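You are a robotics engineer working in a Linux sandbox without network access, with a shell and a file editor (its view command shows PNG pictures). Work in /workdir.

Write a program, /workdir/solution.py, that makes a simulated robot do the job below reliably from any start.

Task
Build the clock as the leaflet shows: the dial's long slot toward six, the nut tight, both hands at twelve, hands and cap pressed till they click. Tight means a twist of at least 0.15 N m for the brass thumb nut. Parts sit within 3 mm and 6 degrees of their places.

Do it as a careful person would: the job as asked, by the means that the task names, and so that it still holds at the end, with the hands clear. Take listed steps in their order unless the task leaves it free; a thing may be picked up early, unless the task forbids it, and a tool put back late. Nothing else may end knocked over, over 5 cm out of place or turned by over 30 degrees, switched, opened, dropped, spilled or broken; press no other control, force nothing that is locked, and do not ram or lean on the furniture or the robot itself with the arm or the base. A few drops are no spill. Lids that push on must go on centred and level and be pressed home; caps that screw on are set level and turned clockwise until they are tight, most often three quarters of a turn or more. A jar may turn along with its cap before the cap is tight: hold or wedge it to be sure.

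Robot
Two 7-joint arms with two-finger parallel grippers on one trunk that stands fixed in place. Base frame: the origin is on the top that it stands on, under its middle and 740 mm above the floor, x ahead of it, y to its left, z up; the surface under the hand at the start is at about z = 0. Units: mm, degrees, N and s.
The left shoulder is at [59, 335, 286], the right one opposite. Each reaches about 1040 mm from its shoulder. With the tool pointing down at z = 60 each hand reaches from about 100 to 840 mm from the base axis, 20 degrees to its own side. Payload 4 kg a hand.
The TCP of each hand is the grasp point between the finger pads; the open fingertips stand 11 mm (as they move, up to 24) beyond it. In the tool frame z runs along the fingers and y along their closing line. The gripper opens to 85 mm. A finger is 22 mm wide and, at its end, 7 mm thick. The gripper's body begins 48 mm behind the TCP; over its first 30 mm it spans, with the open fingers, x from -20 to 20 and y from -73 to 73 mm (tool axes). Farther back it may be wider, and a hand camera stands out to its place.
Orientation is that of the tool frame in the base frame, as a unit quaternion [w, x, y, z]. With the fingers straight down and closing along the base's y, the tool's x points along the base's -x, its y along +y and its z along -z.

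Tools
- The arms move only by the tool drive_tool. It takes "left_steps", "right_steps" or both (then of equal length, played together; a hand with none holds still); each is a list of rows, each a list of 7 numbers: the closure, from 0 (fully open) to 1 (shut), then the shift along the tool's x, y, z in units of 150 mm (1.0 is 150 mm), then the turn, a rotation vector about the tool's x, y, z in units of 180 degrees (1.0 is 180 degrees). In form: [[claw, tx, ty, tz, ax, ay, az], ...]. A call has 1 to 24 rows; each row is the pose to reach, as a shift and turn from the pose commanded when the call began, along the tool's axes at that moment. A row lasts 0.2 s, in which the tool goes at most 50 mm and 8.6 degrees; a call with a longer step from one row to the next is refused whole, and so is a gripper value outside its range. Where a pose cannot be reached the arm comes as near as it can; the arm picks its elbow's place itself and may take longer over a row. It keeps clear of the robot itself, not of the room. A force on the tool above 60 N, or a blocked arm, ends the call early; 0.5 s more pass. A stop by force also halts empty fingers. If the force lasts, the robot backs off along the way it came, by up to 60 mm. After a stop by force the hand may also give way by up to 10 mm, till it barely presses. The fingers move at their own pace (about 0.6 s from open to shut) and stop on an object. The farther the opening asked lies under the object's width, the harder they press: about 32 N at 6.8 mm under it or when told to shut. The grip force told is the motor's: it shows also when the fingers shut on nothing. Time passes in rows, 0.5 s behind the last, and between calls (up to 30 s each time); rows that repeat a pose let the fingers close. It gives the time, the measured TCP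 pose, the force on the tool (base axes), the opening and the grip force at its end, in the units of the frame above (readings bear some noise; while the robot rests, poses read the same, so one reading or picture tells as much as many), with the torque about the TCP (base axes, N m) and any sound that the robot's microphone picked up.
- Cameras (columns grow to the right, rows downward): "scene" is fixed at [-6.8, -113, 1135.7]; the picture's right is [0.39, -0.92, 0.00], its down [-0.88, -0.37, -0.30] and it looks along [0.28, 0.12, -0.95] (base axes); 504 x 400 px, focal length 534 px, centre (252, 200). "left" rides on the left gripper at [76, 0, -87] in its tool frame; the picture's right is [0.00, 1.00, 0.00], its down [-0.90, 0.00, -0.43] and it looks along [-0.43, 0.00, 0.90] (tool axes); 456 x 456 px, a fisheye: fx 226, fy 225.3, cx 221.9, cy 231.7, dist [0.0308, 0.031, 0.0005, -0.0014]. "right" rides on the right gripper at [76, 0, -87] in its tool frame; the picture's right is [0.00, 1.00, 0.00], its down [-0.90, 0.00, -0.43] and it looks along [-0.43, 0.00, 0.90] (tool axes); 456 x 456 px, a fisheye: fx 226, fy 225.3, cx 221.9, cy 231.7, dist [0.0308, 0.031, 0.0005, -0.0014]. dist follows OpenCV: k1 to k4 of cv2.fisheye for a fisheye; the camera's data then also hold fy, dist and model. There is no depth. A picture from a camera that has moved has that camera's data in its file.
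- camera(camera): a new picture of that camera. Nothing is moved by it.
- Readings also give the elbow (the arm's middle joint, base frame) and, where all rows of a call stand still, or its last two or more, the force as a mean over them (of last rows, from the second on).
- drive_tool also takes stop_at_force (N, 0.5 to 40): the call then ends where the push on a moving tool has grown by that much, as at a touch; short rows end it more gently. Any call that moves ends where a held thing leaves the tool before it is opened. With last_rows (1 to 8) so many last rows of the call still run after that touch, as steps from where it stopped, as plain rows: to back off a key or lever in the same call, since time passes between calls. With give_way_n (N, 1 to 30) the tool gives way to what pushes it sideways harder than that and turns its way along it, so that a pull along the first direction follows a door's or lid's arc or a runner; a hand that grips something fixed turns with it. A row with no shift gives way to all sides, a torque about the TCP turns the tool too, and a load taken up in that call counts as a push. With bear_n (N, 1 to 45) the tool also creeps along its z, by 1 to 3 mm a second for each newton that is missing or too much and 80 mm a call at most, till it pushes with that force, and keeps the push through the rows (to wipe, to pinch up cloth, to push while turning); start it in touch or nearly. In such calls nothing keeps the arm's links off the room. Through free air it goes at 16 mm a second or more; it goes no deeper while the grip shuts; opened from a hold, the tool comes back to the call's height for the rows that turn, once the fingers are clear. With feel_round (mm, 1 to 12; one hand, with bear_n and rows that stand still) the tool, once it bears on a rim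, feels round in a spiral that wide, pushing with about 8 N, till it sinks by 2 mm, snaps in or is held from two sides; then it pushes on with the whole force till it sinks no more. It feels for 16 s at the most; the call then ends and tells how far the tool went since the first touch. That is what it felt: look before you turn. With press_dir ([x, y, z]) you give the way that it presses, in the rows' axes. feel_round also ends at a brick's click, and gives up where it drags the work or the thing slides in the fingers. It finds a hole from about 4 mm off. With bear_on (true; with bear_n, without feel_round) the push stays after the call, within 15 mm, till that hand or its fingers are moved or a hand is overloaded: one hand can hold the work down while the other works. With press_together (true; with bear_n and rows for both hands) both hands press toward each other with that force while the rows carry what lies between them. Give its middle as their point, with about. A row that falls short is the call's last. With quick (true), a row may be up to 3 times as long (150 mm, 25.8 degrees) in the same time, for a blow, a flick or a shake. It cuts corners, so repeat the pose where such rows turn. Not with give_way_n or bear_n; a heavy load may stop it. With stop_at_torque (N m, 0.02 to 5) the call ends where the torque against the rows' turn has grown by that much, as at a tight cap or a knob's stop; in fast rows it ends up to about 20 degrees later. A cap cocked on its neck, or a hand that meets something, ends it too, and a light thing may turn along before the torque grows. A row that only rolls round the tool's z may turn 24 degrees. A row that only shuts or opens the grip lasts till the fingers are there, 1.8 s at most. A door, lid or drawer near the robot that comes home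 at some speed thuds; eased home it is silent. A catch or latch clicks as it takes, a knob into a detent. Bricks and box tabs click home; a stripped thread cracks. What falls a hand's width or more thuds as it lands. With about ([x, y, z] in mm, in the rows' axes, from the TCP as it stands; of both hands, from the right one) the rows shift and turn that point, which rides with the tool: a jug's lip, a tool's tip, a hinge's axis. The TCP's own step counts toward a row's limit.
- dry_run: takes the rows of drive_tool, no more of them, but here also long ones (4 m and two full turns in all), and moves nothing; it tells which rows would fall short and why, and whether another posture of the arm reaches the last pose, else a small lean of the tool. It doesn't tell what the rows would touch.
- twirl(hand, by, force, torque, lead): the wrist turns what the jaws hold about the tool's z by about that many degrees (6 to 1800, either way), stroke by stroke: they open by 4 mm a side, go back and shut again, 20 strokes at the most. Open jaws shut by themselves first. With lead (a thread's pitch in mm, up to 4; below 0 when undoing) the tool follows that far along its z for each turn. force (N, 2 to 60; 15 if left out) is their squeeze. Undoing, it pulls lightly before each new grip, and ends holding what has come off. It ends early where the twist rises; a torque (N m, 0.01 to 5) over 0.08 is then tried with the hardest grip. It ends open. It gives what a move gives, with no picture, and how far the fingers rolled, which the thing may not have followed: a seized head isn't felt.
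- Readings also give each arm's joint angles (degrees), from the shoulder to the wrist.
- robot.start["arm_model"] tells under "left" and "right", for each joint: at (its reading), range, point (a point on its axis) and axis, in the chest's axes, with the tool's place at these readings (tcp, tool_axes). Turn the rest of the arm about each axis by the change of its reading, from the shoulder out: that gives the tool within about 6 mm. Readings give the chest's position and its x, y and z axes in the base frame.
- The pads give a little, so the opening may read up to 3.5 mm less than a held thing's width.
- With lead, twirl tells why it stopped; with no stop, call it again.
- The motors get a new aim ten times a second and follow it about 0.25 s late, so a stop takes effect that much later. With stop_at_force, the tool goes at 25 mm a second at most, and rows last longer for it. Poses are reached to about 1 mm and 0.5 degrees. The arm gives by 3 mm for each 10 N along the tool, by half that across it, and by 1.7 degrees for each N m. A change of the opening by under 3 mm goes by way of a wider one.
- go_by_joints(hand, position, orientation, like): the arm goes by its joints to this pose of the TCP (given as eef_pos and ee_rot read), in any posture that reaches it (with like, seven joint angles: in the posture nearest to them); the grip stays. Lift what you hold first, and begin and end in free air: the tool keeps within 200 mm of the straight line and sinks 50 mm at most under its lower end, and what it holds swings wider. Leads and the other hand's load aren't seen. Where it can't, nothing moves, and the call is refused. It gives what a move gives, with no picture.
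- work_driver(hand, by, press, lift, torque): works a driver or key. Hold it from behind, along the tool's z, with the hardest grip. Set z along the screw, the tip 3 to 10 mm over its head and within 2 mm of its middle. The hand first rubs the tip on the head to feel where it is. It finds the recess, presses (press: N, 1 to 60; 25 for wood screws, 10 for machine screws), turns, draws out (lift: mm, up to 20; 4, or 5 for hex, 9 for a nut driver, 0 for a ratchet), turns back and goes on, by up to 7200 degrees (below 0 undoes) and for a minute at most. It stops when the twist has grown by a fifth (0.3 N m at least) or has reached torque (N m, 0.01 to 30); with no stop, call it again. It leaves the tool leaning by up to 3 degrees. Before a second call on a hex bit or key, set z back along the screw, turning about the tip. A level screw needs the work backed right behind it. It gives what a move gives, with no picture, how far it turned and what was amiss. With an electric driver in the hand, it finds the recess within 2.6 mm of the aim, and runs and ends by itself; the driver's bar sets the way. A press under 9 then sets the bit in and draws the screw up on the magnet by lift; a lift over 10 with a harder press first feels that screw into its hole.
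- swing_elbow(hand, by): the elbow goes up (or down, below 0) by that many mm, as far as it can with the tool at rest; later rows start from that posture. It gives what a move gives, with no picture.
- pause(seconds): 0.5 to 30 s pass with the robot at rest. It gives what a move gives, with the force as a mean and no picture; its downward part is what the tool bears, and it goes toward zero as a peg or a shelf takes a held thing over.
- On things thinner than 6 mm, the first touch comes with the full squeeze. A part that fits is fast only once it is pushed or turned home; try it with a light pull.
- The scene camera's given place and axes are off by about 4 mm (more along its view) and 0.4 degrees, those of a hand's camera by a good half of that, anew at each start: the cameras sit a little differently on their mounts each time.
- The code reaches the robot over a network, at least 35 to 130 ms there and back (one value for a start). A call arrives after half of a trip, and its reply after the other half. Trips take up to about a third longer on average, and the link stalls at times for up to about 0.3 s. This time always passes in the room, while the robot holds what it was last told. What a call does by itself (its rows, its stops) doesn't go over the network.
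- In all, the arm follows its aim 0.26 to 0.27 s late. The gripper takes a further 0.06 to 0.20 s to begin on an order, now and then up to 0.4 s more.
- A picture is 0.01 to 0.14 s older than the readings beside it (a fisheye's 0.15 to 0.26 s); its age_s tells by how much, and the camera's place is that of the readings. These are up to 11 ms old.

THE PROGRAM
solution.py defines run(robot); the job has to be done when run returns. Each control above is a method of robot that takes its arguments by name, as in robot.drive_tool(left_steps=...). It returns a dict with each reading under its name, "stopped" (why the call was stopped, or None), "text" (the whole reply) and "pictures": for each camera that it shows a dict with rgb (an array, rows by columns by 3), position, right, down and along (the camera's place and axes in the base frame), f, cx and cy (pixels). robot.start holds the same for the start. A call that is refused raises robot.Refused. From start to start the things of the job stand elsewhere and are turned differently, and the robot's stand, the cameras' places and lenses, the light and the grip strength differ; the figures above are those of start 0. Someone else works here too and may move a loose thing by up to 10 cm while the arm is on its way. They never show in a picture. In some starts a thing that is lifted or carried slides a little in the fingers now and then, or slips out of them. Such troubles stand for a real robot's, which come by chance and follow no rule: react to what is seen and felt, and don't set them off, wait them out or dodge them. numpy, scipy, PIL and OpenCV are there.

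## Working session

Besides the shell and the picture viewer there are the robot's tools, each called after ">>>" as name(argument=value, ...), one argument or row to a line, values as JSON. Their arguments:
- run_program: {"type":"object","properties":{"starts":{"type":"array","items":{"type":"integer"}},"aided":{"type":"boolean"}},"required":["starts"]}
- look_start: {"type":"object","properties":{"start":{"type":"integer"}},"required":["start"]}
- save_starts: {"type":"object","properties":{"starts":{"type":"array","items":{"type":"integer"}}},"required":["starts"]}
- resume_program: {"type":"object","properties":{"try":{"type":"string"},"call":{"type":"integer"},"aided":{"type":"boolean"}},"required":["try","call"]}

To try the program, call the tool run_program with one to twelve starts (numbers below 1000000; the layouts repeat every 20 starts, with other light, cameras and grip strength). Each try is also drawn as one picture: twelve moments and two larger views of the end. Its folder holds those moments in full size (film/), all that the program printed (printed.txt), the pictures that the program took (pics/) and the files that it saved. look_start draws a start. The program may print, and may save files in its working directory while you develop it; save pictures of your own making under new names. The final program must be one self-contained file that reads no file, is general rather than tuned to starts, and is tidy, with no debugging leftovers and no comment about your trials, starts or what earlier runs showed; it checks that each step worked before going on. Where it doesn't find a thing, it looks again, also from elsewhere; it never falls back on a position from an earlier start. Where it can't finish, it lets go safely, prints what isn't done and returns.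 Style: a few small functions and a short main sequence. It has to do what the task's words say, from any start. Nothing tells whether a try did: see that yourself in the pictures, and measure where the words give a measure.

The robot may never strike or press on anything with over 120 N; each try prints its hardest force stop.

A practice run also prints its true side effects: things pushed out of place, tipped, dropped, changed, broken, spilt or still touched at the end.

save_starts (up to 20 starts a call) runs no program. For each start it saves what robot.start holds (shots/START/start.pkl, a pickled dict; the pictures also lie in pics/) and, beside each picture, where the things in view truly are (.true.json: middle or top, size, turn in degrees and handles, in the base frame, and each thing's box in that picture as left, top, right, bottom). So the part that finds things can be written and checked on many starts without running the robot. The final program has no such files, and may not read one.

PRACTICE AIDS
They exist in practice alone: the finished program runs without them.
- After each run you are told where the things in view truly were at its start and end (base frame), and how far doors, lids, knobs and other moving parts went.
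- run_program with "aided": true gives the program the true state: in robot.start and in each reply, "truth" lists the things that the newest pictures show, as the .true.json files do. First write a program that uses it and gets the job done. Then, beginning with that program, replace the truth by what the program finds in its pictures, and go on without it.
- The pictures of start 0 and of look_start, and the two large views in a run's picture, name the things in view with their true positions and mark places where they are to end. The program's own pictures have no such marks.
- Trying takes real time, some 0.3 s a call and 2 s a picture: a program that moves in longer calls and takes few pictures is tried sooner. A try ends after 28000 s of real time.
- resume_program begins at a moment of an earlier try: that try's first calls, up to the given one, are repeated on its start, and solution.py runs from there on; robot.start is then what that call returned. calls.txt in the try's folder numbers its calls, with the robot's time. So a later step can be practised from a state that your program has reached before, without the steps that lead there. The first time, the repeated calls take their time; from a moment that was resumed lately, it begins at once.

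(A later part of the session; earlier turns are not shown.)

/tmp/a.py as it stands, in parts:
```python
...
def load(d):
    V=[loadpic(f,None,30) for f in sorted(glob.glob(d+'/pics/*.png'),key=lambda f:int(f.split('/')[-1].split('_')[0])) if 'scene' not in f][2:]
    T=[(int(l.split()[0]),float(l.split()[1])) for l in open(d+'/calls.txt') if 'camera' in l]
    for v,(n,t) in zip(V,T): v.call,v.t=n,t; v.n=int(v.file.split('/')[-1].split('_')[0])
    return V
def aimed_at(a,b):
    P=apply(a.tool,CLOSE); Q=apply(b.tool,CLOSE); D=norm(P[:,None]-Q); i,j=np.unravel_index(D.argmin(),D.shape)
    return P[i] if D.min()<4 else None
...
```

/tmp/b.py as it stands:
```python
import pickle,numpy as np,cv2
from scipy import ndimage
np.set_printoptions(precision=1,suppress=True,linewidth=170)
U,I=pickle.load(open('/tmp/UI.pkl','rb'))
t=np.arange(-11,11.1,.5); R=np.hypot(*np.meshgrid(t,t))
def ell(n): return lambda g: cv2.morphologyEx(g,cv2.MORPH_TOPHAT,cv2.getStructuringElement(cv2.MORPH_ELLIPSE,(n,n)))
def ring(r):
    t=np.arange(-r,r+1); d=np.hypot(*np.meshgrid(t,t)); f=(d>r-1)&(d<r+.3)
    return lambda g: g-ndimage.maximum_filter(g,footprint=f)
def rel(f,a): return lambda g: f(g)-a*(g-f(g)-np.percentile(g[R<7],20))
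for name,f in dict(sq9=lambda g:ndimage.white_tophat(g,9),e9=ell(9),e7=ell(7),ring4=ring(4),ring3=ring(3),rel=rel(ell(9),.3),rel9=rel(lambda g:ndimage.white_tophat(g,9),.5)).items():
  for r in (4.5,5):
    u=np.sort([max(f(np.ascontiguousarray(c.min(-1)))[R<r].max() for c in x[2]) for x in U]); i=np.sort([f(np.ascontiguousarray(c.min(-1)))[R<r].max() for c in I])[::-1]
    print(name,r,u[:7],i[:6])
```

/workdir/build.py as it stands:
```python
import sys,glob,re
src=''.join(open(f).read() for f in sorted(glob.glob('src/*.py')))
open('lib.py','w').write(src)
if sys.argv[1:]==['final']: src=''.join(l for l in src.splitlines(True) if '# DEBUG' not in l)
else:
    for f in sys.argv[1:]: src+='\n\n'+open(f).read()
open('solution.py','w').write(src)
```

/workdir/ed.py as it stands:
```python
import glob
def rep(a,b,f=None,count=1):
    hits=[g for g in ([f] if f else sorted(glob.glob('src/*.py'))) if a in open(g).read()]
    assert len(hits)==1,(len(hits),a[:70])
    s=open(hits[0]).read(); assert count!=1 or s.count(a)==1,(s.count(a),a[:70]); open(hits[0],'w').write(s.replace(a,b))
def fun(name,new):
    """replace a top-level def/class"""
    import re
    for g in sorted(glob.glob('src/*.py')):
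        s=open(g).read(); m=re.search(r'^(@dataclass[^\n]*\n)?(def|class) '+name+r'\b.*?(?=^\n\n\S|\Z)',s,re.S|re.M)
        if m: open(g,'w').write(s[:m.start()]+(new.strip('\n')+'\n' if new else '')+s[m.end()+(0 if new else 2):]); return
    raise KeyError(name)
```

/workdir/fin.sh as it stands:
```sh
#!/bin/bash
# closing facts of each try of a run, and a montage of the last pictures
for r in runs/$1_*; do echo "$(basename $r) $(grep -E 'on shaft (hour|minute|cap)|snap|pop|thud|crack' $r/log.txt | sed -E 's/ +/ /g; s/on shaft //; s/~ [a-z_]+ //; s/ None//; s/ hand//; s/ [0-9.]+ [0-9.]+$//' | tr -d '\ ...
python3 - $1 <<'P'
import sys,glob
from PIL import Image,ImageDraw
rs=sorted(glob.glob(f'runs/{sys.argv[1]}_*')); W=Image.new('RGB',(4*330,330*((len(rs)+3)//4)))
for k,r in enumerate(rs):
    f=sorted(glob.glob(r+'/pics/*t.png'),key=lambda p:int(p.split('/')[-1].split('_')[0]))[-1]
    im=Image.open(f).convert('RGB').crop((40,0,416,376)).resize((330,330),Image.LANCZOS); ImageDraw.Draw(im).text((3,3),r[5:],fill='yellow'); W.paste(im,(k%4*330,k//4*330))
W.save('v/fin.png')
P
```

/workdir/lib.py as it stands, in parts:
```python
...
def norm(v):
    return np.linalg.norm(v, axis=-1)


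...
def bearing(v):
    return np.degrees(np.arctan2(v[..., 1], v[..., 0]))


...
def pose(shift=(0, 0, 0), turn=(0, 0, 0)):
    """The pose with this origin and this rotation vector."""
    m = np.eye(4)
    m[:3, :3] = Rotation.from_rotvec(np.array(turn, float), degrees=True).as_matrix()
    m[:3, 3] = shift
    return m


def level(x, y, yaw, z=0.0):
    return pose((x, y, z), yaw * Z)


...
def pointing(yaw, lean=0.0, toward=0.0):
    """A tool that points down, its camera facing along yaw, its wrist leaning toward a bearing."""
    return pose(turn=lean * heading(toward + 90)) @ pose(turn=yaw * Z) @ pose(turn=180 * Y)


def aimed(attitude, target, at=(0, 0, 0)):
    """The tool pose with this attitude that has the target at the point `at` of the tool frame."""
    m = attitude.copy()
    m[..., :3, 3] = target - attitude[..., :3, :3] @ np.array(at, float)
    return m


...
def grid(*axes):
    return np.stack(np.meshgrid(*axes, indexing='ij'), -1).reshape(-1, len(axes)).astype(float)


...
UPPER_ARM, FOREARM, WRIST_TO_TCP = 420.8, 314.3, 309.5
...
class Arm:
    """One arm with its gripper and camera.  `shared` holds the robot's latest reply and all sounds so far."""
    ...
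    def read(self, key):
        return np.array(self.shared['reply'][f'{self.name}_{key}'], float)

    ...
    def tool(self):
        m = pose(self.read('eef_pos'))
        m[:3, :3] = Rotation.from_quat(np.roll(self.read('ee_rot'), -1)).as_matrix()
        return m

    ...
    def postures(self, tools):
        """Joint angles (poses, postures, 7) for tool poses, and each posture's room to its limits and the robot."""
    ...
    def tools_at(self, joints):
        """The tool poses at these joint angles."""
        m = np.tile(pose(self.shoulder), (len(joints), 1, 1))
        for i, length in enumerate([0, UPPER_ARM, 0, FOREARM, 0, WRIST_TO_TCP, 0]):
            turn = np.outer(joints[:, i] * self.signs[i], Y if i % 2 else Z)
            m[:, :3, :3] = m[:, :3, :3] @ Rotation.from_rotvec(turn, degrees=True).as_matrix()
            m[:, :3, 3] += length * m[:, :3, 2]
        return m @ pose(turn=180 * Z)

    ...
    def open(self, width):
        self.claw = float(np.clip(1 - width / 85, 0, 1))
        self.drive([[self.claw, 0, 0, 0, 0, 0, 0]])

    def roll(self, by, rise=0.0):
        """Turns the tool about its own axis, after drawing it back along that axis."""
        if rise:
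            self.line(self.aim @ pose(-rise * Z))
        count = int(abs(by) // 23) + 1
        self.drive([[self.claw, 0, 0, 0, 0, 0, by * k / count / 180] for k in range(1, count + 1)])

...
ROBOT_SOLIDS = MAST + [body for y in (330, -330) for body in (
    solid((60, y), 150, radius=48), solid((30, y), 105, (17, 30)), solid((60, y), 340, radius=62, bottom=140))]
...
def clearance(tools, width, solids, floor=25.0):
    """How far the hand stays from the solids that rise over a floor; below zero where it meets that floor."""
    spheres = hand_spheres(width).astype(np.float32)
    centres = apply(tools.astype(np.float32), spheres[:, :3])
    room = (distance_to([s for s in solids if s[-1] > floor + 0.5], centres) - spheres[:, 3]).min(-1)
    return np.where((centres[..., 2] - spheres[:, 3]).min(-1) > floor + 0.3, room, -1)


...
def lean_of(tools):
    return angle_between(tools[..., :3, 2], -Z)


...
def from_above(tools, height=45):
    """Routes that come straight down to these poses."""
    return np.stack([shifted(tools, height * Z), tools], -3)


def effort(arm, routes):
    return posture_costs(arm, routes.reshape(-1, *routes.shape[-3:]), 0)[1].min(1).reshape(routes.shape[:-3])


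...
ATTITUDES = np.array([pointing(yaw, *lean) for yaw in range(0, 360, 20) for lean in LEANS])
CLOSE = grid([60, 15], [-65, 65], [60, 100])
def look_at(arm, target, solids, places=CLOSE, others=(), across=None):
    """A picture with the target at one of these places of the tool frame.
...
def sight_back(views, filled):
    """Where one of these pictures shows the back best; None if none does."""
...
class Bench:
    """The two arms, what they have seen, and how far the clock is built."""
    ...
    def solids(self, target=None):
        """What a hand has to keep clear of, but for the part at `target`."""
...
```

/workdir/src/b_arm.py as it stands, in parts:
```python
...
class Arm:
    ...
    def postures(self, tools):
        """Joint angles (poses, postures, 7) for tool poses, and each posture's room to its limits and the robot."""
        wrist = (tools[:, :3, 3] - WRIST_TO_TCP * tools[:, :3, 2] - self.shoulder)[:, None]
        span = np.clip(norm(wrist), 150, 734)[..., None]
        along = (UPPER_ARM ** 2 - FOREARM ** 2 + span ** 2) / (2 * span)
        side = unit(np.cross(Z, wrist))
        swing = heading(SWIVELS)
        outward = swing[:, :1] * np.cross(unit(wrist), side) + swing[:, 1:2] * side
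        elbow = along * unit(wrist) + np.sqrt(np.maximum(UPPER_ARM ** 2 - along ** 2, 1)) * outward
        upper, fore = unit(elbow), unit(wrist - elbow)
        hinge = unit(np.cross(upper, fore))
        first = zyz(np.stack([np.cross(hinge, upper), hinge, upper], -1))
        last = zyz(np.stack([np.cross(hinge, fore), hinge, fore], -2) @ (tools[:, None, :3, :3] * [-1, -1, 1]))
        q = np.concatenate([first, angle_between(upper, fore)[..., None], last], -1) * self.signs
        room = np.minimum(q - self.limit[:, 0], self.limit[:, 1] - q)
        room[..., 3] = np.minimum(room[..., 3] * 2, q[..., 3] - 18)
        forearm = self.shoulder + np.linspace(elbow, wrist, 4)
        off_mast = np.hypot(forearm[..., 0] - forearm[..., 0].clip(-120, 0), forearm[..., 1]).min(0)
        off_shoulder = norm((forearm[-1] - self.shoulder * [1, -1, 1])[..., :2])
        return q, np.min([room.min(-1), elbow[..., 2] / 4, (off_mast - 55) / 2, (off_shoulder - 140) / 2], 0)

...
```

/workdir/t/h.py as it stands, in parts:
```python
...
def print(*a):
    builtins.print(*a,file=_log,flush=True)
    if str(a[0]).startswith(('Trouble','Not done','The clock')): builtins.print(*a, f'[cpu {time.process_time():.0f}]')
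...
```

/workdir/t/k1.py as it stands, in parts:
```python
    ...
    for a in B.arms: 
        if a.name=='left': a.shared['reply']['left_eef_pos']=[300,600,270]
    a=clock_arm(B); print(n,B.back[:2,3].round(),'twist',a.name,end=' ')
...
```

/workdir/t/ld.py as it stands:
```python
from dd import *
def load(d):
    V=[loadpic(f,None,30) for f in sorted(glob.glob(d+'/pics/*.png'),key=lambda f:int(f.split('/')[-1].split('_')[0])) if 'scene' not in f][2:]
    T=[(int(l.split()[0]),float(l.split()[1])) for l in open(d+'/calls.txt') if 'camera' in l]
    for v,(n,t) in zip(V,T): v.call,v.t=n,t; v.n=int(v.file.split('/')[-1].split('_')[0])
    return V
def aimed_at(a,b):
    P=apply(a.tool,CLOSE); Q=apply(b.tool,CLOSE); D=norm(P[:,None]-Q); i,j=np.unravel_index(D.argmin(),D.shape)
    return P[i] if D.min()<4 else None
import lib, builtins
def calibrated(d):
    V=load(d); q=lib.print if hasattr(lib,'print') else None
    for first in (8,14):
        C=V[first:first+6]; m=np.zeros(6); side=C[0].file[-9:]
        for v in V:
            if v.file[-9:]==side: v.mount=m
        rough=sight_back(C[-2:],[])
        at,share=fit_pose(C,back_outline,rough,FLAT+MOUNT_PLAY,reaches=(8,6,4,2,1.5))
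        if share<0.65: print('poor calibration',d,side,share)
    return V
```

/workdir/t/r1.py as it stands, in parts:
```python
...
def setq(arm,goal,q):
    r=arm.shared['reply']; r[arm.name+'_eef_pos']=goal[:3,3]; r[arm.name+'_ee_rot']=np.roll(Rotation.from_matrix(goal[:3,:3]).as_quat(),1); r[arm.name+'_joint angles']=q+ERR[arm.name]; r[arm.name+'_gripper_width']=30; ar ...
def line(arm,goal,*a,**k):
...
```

```bash
cd /workdir; bash fin.sh 075 2>/dev/null >/dev/null; cp t/ld.py /tmp/a.py && cat >> /tmp/a.py <<'E'
for s in range(190,200):
    V=load(f'runs/075_start{s}')
    pairs=[(a,aimed_at(a,b)) for a,b in zip(V,V[1:]) if a.file[-8:]==b.file[-8:]]
    centre=[p for a,p in pairs if p is not None][-1][:2]
    tw=max(int(l.split()[0]) for l in open(f'runs/075_start{s}/calls.txt') if 'twirl' in l)
    print(s,[round(a.t) for a,p in pairs if p is not None and norm(p[:2]-centre)<6 and a.call>tw and a.t>900])
V=load('runs/075_start194'); out=[]
for k,(a,b) in enumerate(zip(V,V[1:])):
    p=aimed_at(a,b)
    if p is not None and a.file[-8:]==b.file[-8:]: out.append(f'{k}#{a.call}@{a.t:.0f}{a.file.split("_")[-1][0]}({p[0]:.0f},{p[1]:.0f})')
print(' '.join(out))
V=load('runs/075_start197'); last=None
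for k,v in enumerate(V[:34]):
    b=sight_back([v],[])
    if b is not None and (last is None or norm(b[:2,3]-last)>12): print(f'197 pic{k}@{v.t:.0f}s {b[:2,3].round()} tcp z {v.tool[2,3]:.0f}'); last=b[:2,3]
E
python3 -c "exec(open('/tmp/a.py').read())"
```

```text
190 [1136, 1307, 1399, 1473]
191 [1331]
192 [1256, 1309, 1381, 1487]
193 [1203, 1284, 1350]
194 [1449, 1541, 1777, 1822]
195 [1279, 1489, 1534]
196 [1151, 1211, 1274]
197 [1313, 1489, 1540]
198 [1280, 1358, 1415]
199 [1276]
20#54@88r(412,-443) 25#99@191l(349,-131) 26#101@193l(348,-133) 27#103@197l(351,-133) 29#110@212r(458,-310) 39#144@276r(349,-130) 41#149@284r(462,-323) 44#173@343r(348,-129) 45#175@346r(392,-7) 46#190@531r(347,-128) 48#195@536r(348,-129) 50#270@629r(347,-128) 52#275@633r(346,-127) 54#281@645l(191,264) 58#305@694l(196,-84) 62#326@728l(413,279) 66#348@760l(334,287) 70#371@801r(186,117) 74#393@840l(257,281) 79#436@907l(216,201) 84#478@975l(492,240) 88#500@1012l(345,-22) 92#521@1043l(227,22) 96#542@1078l(127,19) 109#597@1221r(399,-42) 111#603@1230r(116,79) 115#623@1260r(462,34) 116#626@1264r(462,33) 117#629@1270r(464,33) 119#648@1321r(209,-0) 123#669@1365r(90,-480) 125#674@1376r(101,-491) 128#706@1449r(346,-127) 130#710@1458r(190,-354) 132#716@1473r(198,-328) 142#753@1541r(347,-127) 144#758@1552r(145,-323) 146#764@1567r(138,-297) 148#779@1607r(158,-307) 150#784@1620r(140,-296) 152#799@1660r(148,-300) 154#821@1718l(232,3) 156#827@1728l(208,3) 159#861@1777r(347,-129) 161#865@1786r(295,-382) 164#890@1822r(347,-128)
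197 pic3@17s [ 373. -152.] tcp z 221
197 pic11@47s [326. -98.] tcp z 115
```

View /workdir/v/fin.png

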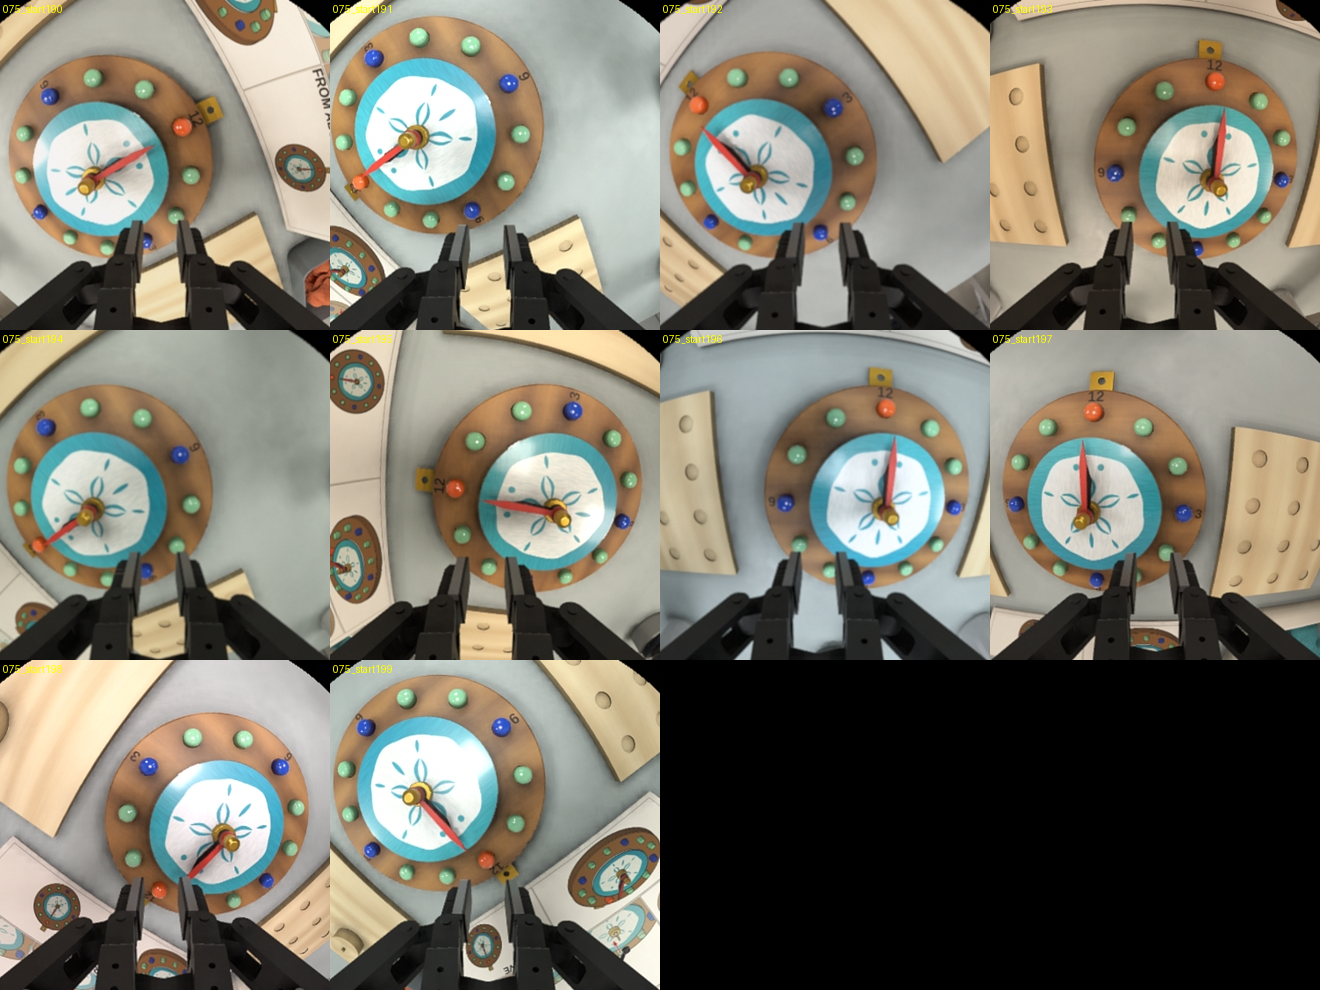

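```bash
cd /workdir && sed -n '540,600p' runs/075_start194/calls.txt | awk '{printf "%s@%s:%s ", $1,$2,substr($4,1,5)}'; echo; cp t/ld.py /tmp/a.py && cat >> /tmp/a.py <<'E'
V=load('runs/075_start194')
for v in V[95:113]: print(v.call,v.t,v.file[-9:-4],v.tool[:3,3].round(),lean_of(v.tool).round(),bearing(-v.tool[:3,0]).round())
E
python3 -c "exec(open('/tmp/a.py').read())"; cat t/rs.py
```

```text
540@1075.4:go_by 541@1078.0:go_by 542@1078.1:camer 543@1084.1:go_by 544@1084.2:camer 545@1087.0:drive 546@1088.3:drive 547@1089.8:drive 548@1092.6:drive 549@1093.8:drive 550@1094.7:drive 551@1095.7:drive 552@1098.1:drive 553@1099.1:drive 554@1102.3:go_by 555@1103.8:go_by 556@1109.9:go_by 557@1111.3:go_by 558@1111.3:camer 559@1124.9:drive 560@1125.9:drive 561@1126.7:drive 562@1127.6:drive 563@1128.9:drive 564@1129.0:camer 565@1141.5:drive 566@1142.5:drive 567@1143.3:drive 568@1144.3:drive 569@1145.6:drive 570@1145.6:camer 571@1160.6:drive 572@1161.6:drive 573@1162.4:drive 574@1163.9:drive 575@1166.4:go_by 576@1166.5:camer 577@1176.8:go_by 578@1183.9:go_by 579@1190.7:go_by 580@1193.2:go_by 581@1193.2:camer 582@1198.5:go_by 583@1198.5:camer 584@1200.6:drive 585@1200.6:camer 586@1204.1:go_by 587@1205.3:drive 588@1206.9:drive 589@1207.0:camer 590@1210.3:drive 591@1210.4:camer 592@1213.7:go_by 593@1213.7:camer 594@1216.2:drive 595@1216.2:camer 596@1220.8:drive 597@1220.8:camer 598@1224.2:go_by 599@1225.3:go_by 600@1225.4:camer 
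539 1073.5 _left [299. -42.  87.] 0.0 120.0
542 1078.1 _left [213.  39.  70.] 0.0 60.0
544 1084.2 _left [180.  60.  70.] 0.0 -40.0
558 1111.3 _left [119. 503. 220.] 0.0 140.0
564 1129.0 _left [129. 487. 220.] 0.0 120.0
570 1145.6 _left [146. 477. 220.] 0.0 140.0
576 1166.5 _left [130. 498. 221.] 0.0 -180.0
581 1193.2 _left [320. 282. 221.] 0.0 -140.0
583 1198.5 _left [120.  67. 221.] 0.0 -120.0
585 1200.6 _left [329. -25. 220.] 0.0 -120.0
589 1207.0 right [ 180. -593.  219.] 0.0 -20.0
591 1210.4 right [ 408. -531.  221.] 0.0 40.0
593 1213.7 right [ 311. -256.  220.] 0.0 140.0
595 1216.2 right [ 176. -128.  223.] 12.0 140.0
597 1220.8 right [313. -23.  81.] 1.0 120.0
600 1225.4 right [394.  49.  82.] 0.0 140.0
603 1230.0 right [124.  13.  70.] 0.0 -160.0
606 1234.4 right [ 63. 119.  71.] 0.0 -140.0
import re
def resumed(robot, rundir, back=None, stand=None, widths=None):
    pics=robot.start.setdefault('pictures',{})
    for n in ('left','right'):
        if n not in pics: pics[n]=robot.camera(camera=n)['pictures'][n]
    B=Bench(robot)
    log=open(f'/workdir/runs/{rundir}/log.txt').read()
    for a in B.arms:
        a.mount[:]=eval(re.findall(r'cal '+a.name+r' (\[[^\]]*\])',log)[-1]); a.claw=1-a.width/85 if a.read('finger_force')<5 else 1.0
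    if back: B.back=level(*back)
    if stand: B.stand=np.array([*stand,36.]); B.dial=pose(B.stand)
    return B
```

```bash
cd /workdir && cp t/ld.py /tmp/a.py && cat >> /tmp/a.py <<'E'
import time
class Sim:
    def __init__(s):
        s.start=pickle.load(open('shots/14/start.pkl','rb')); s.Refused=KeyError
B=Bench(Sim()); L,R=B.arms; rp=B.shared['reply']=dict(B.shared['reply'])
def put(arm,tool,q):
    rp[arm.name+'_eef_pos']=tool[:3,3]; rp[arm.name+'_ee_rot']=np.roll(Rotation.from_matrix(tool[:3,:3]).as_quat(),1); rp[arm.name+'_joint angles']=q; arm.aim=tool; rp[arm.name+'_gripper_width']=30
legs=[]
Arm.swing=lambda s,g,j:(legs.append(g[:3,3].round().tolist()),put(s,g,j))
Arm.line=lambda s,g,*a,**k:(legs.append('line'),put(s,g,(lambda q:q[np.abs(q-s.read('joint angles')).sum(1).argmin()])(s.postures(g[None])[0][0])))
Arm.look=lambda s:None
B.back=level(348,-129,0); B.stand=np.array([414,-441,36.]); B.dial=pose(B.stand); B.dial_is_on=True; B.filled=list(range(10))
t=aimed(pointing(0),np.array([300,-600,270.])); put(R,t,R.postures(t[None])[0][0,6])
lib.print=lambda *a:None
E
cp /tmp/a.py t/sim.py; cat >> /tmp/a.py <<'E'
t=aimed(pointing(140),np.array([119,503,220.])); Q,room=L.postures(t[None])
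for q,r in zip(Q[0],room[0]):
    if r<7: continue
    put(L,t,q); legs.clear(); t0=time.time()
    try: look_at(L,np.array([380,330,0.]),B.solids(),[(50,0,220)]); res=(len(legs),L.read('joint angles').round().tolist())
    except Trouble as e: res='STUCK'
    print(q.round().tolist(),round(r),res,round(time.time()-t0,1))
print(L.limit.tolist())
E
python3 -c "exec(open('/tmp/a.py').read())"
```

```text
[17.0, 35.0, 126.0, 134.0, -29.0, 71.0, 165.0] 10 (1, [52.0, 20.0, 78.0, 116.0, -22.0, 61.0, 116.0]) 0.1
[28.0, 27.0, 127.0, 134.0, -24.0, 66.0, 153.0] 22 (1, [52.0, 20.0, 78.0, 116.0, -22.0, 61.0, 116.0]) 0.1
[43.0, 20.0, 133.0, 134.0, -17.0, 61.0, 140.0] 22 (1, [58.0, 19.0, 83.0, 119.0, -22.0, 61.0, 96.0]) 0.1
[67.0, 14.0, 148.0, 134.0, -9.0, 58.0, 126.0] 22 (1, [65.0, 19.0, 89.0, 121.0, -22.0, 60.0, 74.0]) 0.1
[150.0, 14.0, -148.0, 134.0, 9.0, 58.0, 97.0] 22 STUCK 12.1
[-159.0, 35.0, -126.0, 134.0, 29.0, 71.0, 57.0] 16 (1, [-78.0, 9.0, -83.0, 122.0, 11.0, 57.0, 9.0]) 0.1
[-150.0, 42.0, -128.0, 134.0, 33.0, 78.0, 46.0] 22 (1, [-78.0, 9.0, -83.0, 122.0, 11.0, 57.0, 9.0]) 0.1
[-142.0, 49.0, -130.0, 134.0, 36.0, 85.0, 36.0] 22 (1, [-78.0, 9.0, -83.0, 122.0, 11.0, 57.0, 9.0]) 0.1
[[-175.0, 175.0], [-126.0, 126.0], [-175.0, 175.0], [2.0, 145.0], [-175.0, 175.0], [-117.0, 117.0], [-175.0, 175.0]]
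```

```bash
cd /workdir && cp t/sim.py /tmp/a.py && cat >> /tmp/a.py <<'E'
import sys
old=Arm.postures
def winding(arm,q,tools):
    wrist=(tools[:,:3,3]-WRIST_TO_TCP*tools[:,:3,2]-arm.shoulder)[:,None]
    e=q*arm.signs
    return np.abs(e[...,0]+e[...,2]-bearing(wrist))
def new(s,tools):
    q,room=old(s,tools); return q,np.where(winding(s,q,tools)>180,0,room)
rng=np.random.default_rng(1)
for arm in B.arms:
    P=grid(np.arange(-40,520,40),arm.side*np.arange(-300,660,40),[10])
    T=np.concatenate([aimed(ATTITUDES[rng.choice(len(ATTITUDES),20)],p) for p in P])
    T=T[clearance(T,30,ROBOT_SOLIDS,-100)>1]
    Arm.postures=old; a=effort(arm,from_above(T)); q,room=old(arm,T); w=winding(arm,q,T)[room>7]
    Arm.postures=new; b=effort(arm,from_above(T))
    lost=np.isfinite(a)&~np.isfinite(b)
    print(arm.name,len(T),'feasible',np.isfinite(a).sum(),'lost',lost.sum(),'dearer',(b[np.isfinite(b)]>a[np.isfinite(b)]+1).sum(),'winding hist',np.histogram(w,np.arange(0,451,45))[0])
    print(T[lost][:12,:3,3].round().tolist())
E
python3 -c "exec(open('/tmp/a.py').read())"
cp t/sim.py /tmp/b.py; sed -n '/^import sys/,/np.where(winding/p' /tmp/a.py >> /tmp/b.py; cat >> /tmp/b.py <<'E'
if sys.argv[1]=='new': Arm.postures=new
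rng=np.random.default_rng(5); fails=[0]; fw=lib.find_way
def counted(*a):
    r=fw(*a); fails[0]+=r is None; return r
lib.find_way=counted
stuck=moves=wound=nlegs=0; t0=time.time()
def home(arm):
    t=aimed(pointing(0),np.array([300,600*arm.side,270.])); put(arm,t,old(arm,t[None])[0][0,6])
for trip in range(260):
    arm=B.arms[trip%2]; home(arm.other); home(arm)
    near=np.array([rng.uniform(-20,220),arm.side*rng.choice([rng.uniform(0,240),rng.uniform(420,600)]),10])
    j=rng.uniform(-30,30,(2,2)); first=[(170,470),(380,330)] if arm is L else [(130,-560),(350,-570)]
    v=type('V',(),{})
    steps=[(near,CLOSE),(near+[5,5,0],CLOSE[::-1][:3])]+[(np.append(p+d,0),[(50,0,220)]) for p,d in zip(first,j)]+[(np.array([348,-129,50.]),CLOSE)]
    for target,places in steps:
        legs.clear(); before=fails[0]
        try: look_at(arm,target,B.solids(),places); moves+=1; nlegs+=len(legs)
        except Trouble: stuck+=fails[0]>before; break
        wound+=winding(arm,arm.read('joint angles')[None,None],arm.tool[None]).item()>180
print(sys.argv[1],'moves',moves,'legs',nlegs,'stuck',stuck,'failed searches',fails[0],'wound',wound,round(time.time()-t0))
E
(OMP_NUM_THREADS=1 timeout 540 python3 -c "exec(open('/tmp/b.py').read())" old & OMP_NUM_THREADS=1 timeout 540 python3 -c "exec(open('/tmp/b.py').read())" new; wait)
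```

```text
left 4993 feasible 3594 lost 0 dearer 0 winding hist [36968   903     0     0     0     0     0     0    77     0]
[]
right 5015 feasible 3582 lost 1 dearer 0 winding hist [36982   857     0     0     0     0     0     0    74     0]
[[0.0, -100.0, 10.0]]
new moves 1300 legs 1620 stuck 0 failed searches 2 wound 0 512
old moves 1296 legs 1617 stuck 2 failed searches 38 wound 2 535
```

```bash
cd /workdir && grep -c wound src/b_arm.py; cat > /tmp/e.py <<'E'
exec(open('ed.py').read())
rep("""        room[..., 3] = np.minimum(room[..., 3] * 2, q[..., 3] - 18)
""","""        room[..., 3] = np.minimum(room[..., 3] * 2, q[..., 3] - 18)
        is_wound_up = np.abs(first[..., 0] + first[..., 2] - bearing(wrist)) > 180
        room[is_wound_up] = 0
""")
E
grep -q wound src/b_arm.py || python3 -c "exec(open('/tmp/e.py').read())"; python3 build.py final && diff final_0715.py solution.py; cp t/sim.py /tmp/a.py; cat >> /tmp/a.py <<'E'
t=aimed(pointing(140),np.array([119,503,220.])); Q,room=L.postures(t[None])
print([(q[:3].round().tolist(),round(r)) for q,r in zip(Q[0],room[0])])
E
python3 -c "exec(open('/tmp/a.py').read())"; cp solution.py final_0905.py; md5sum solution.py; grep -c DEBUG solution.py
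```

```text
0
264a265,266
>         is_wound_up = np.abs(first[..., 0] + first[..., 2] - bearing(wrist)) > 180
>         room[is_wound_up] = 0
[([-0.0, 49.0, 130.0], 2), ([8.0, 42.0, 128.0], -1), ([17.0, 35.0, 126.0], 10), ([28.0, 27.0, 127.0], 22), ([43.0, 20.0, 133.0], 22), ([67.0, 14.0, 148.0], 22), ([109.0, 11.0, 180.0], -5), ([150.0, 14.0, -148.0], 0), ([175.0, 20.0, -133.0], 0), ([-170.0, 27.0, -127.0], 5), ([-159.0, 35.0, -126.0], 16), ([-150.0, 42.0, -128.0], 22), ([-142.0, 49.0, -130.0], 22)]
b2bd3c94b6f8cfc2667360b17fd6bbf8  solution.py
0
```

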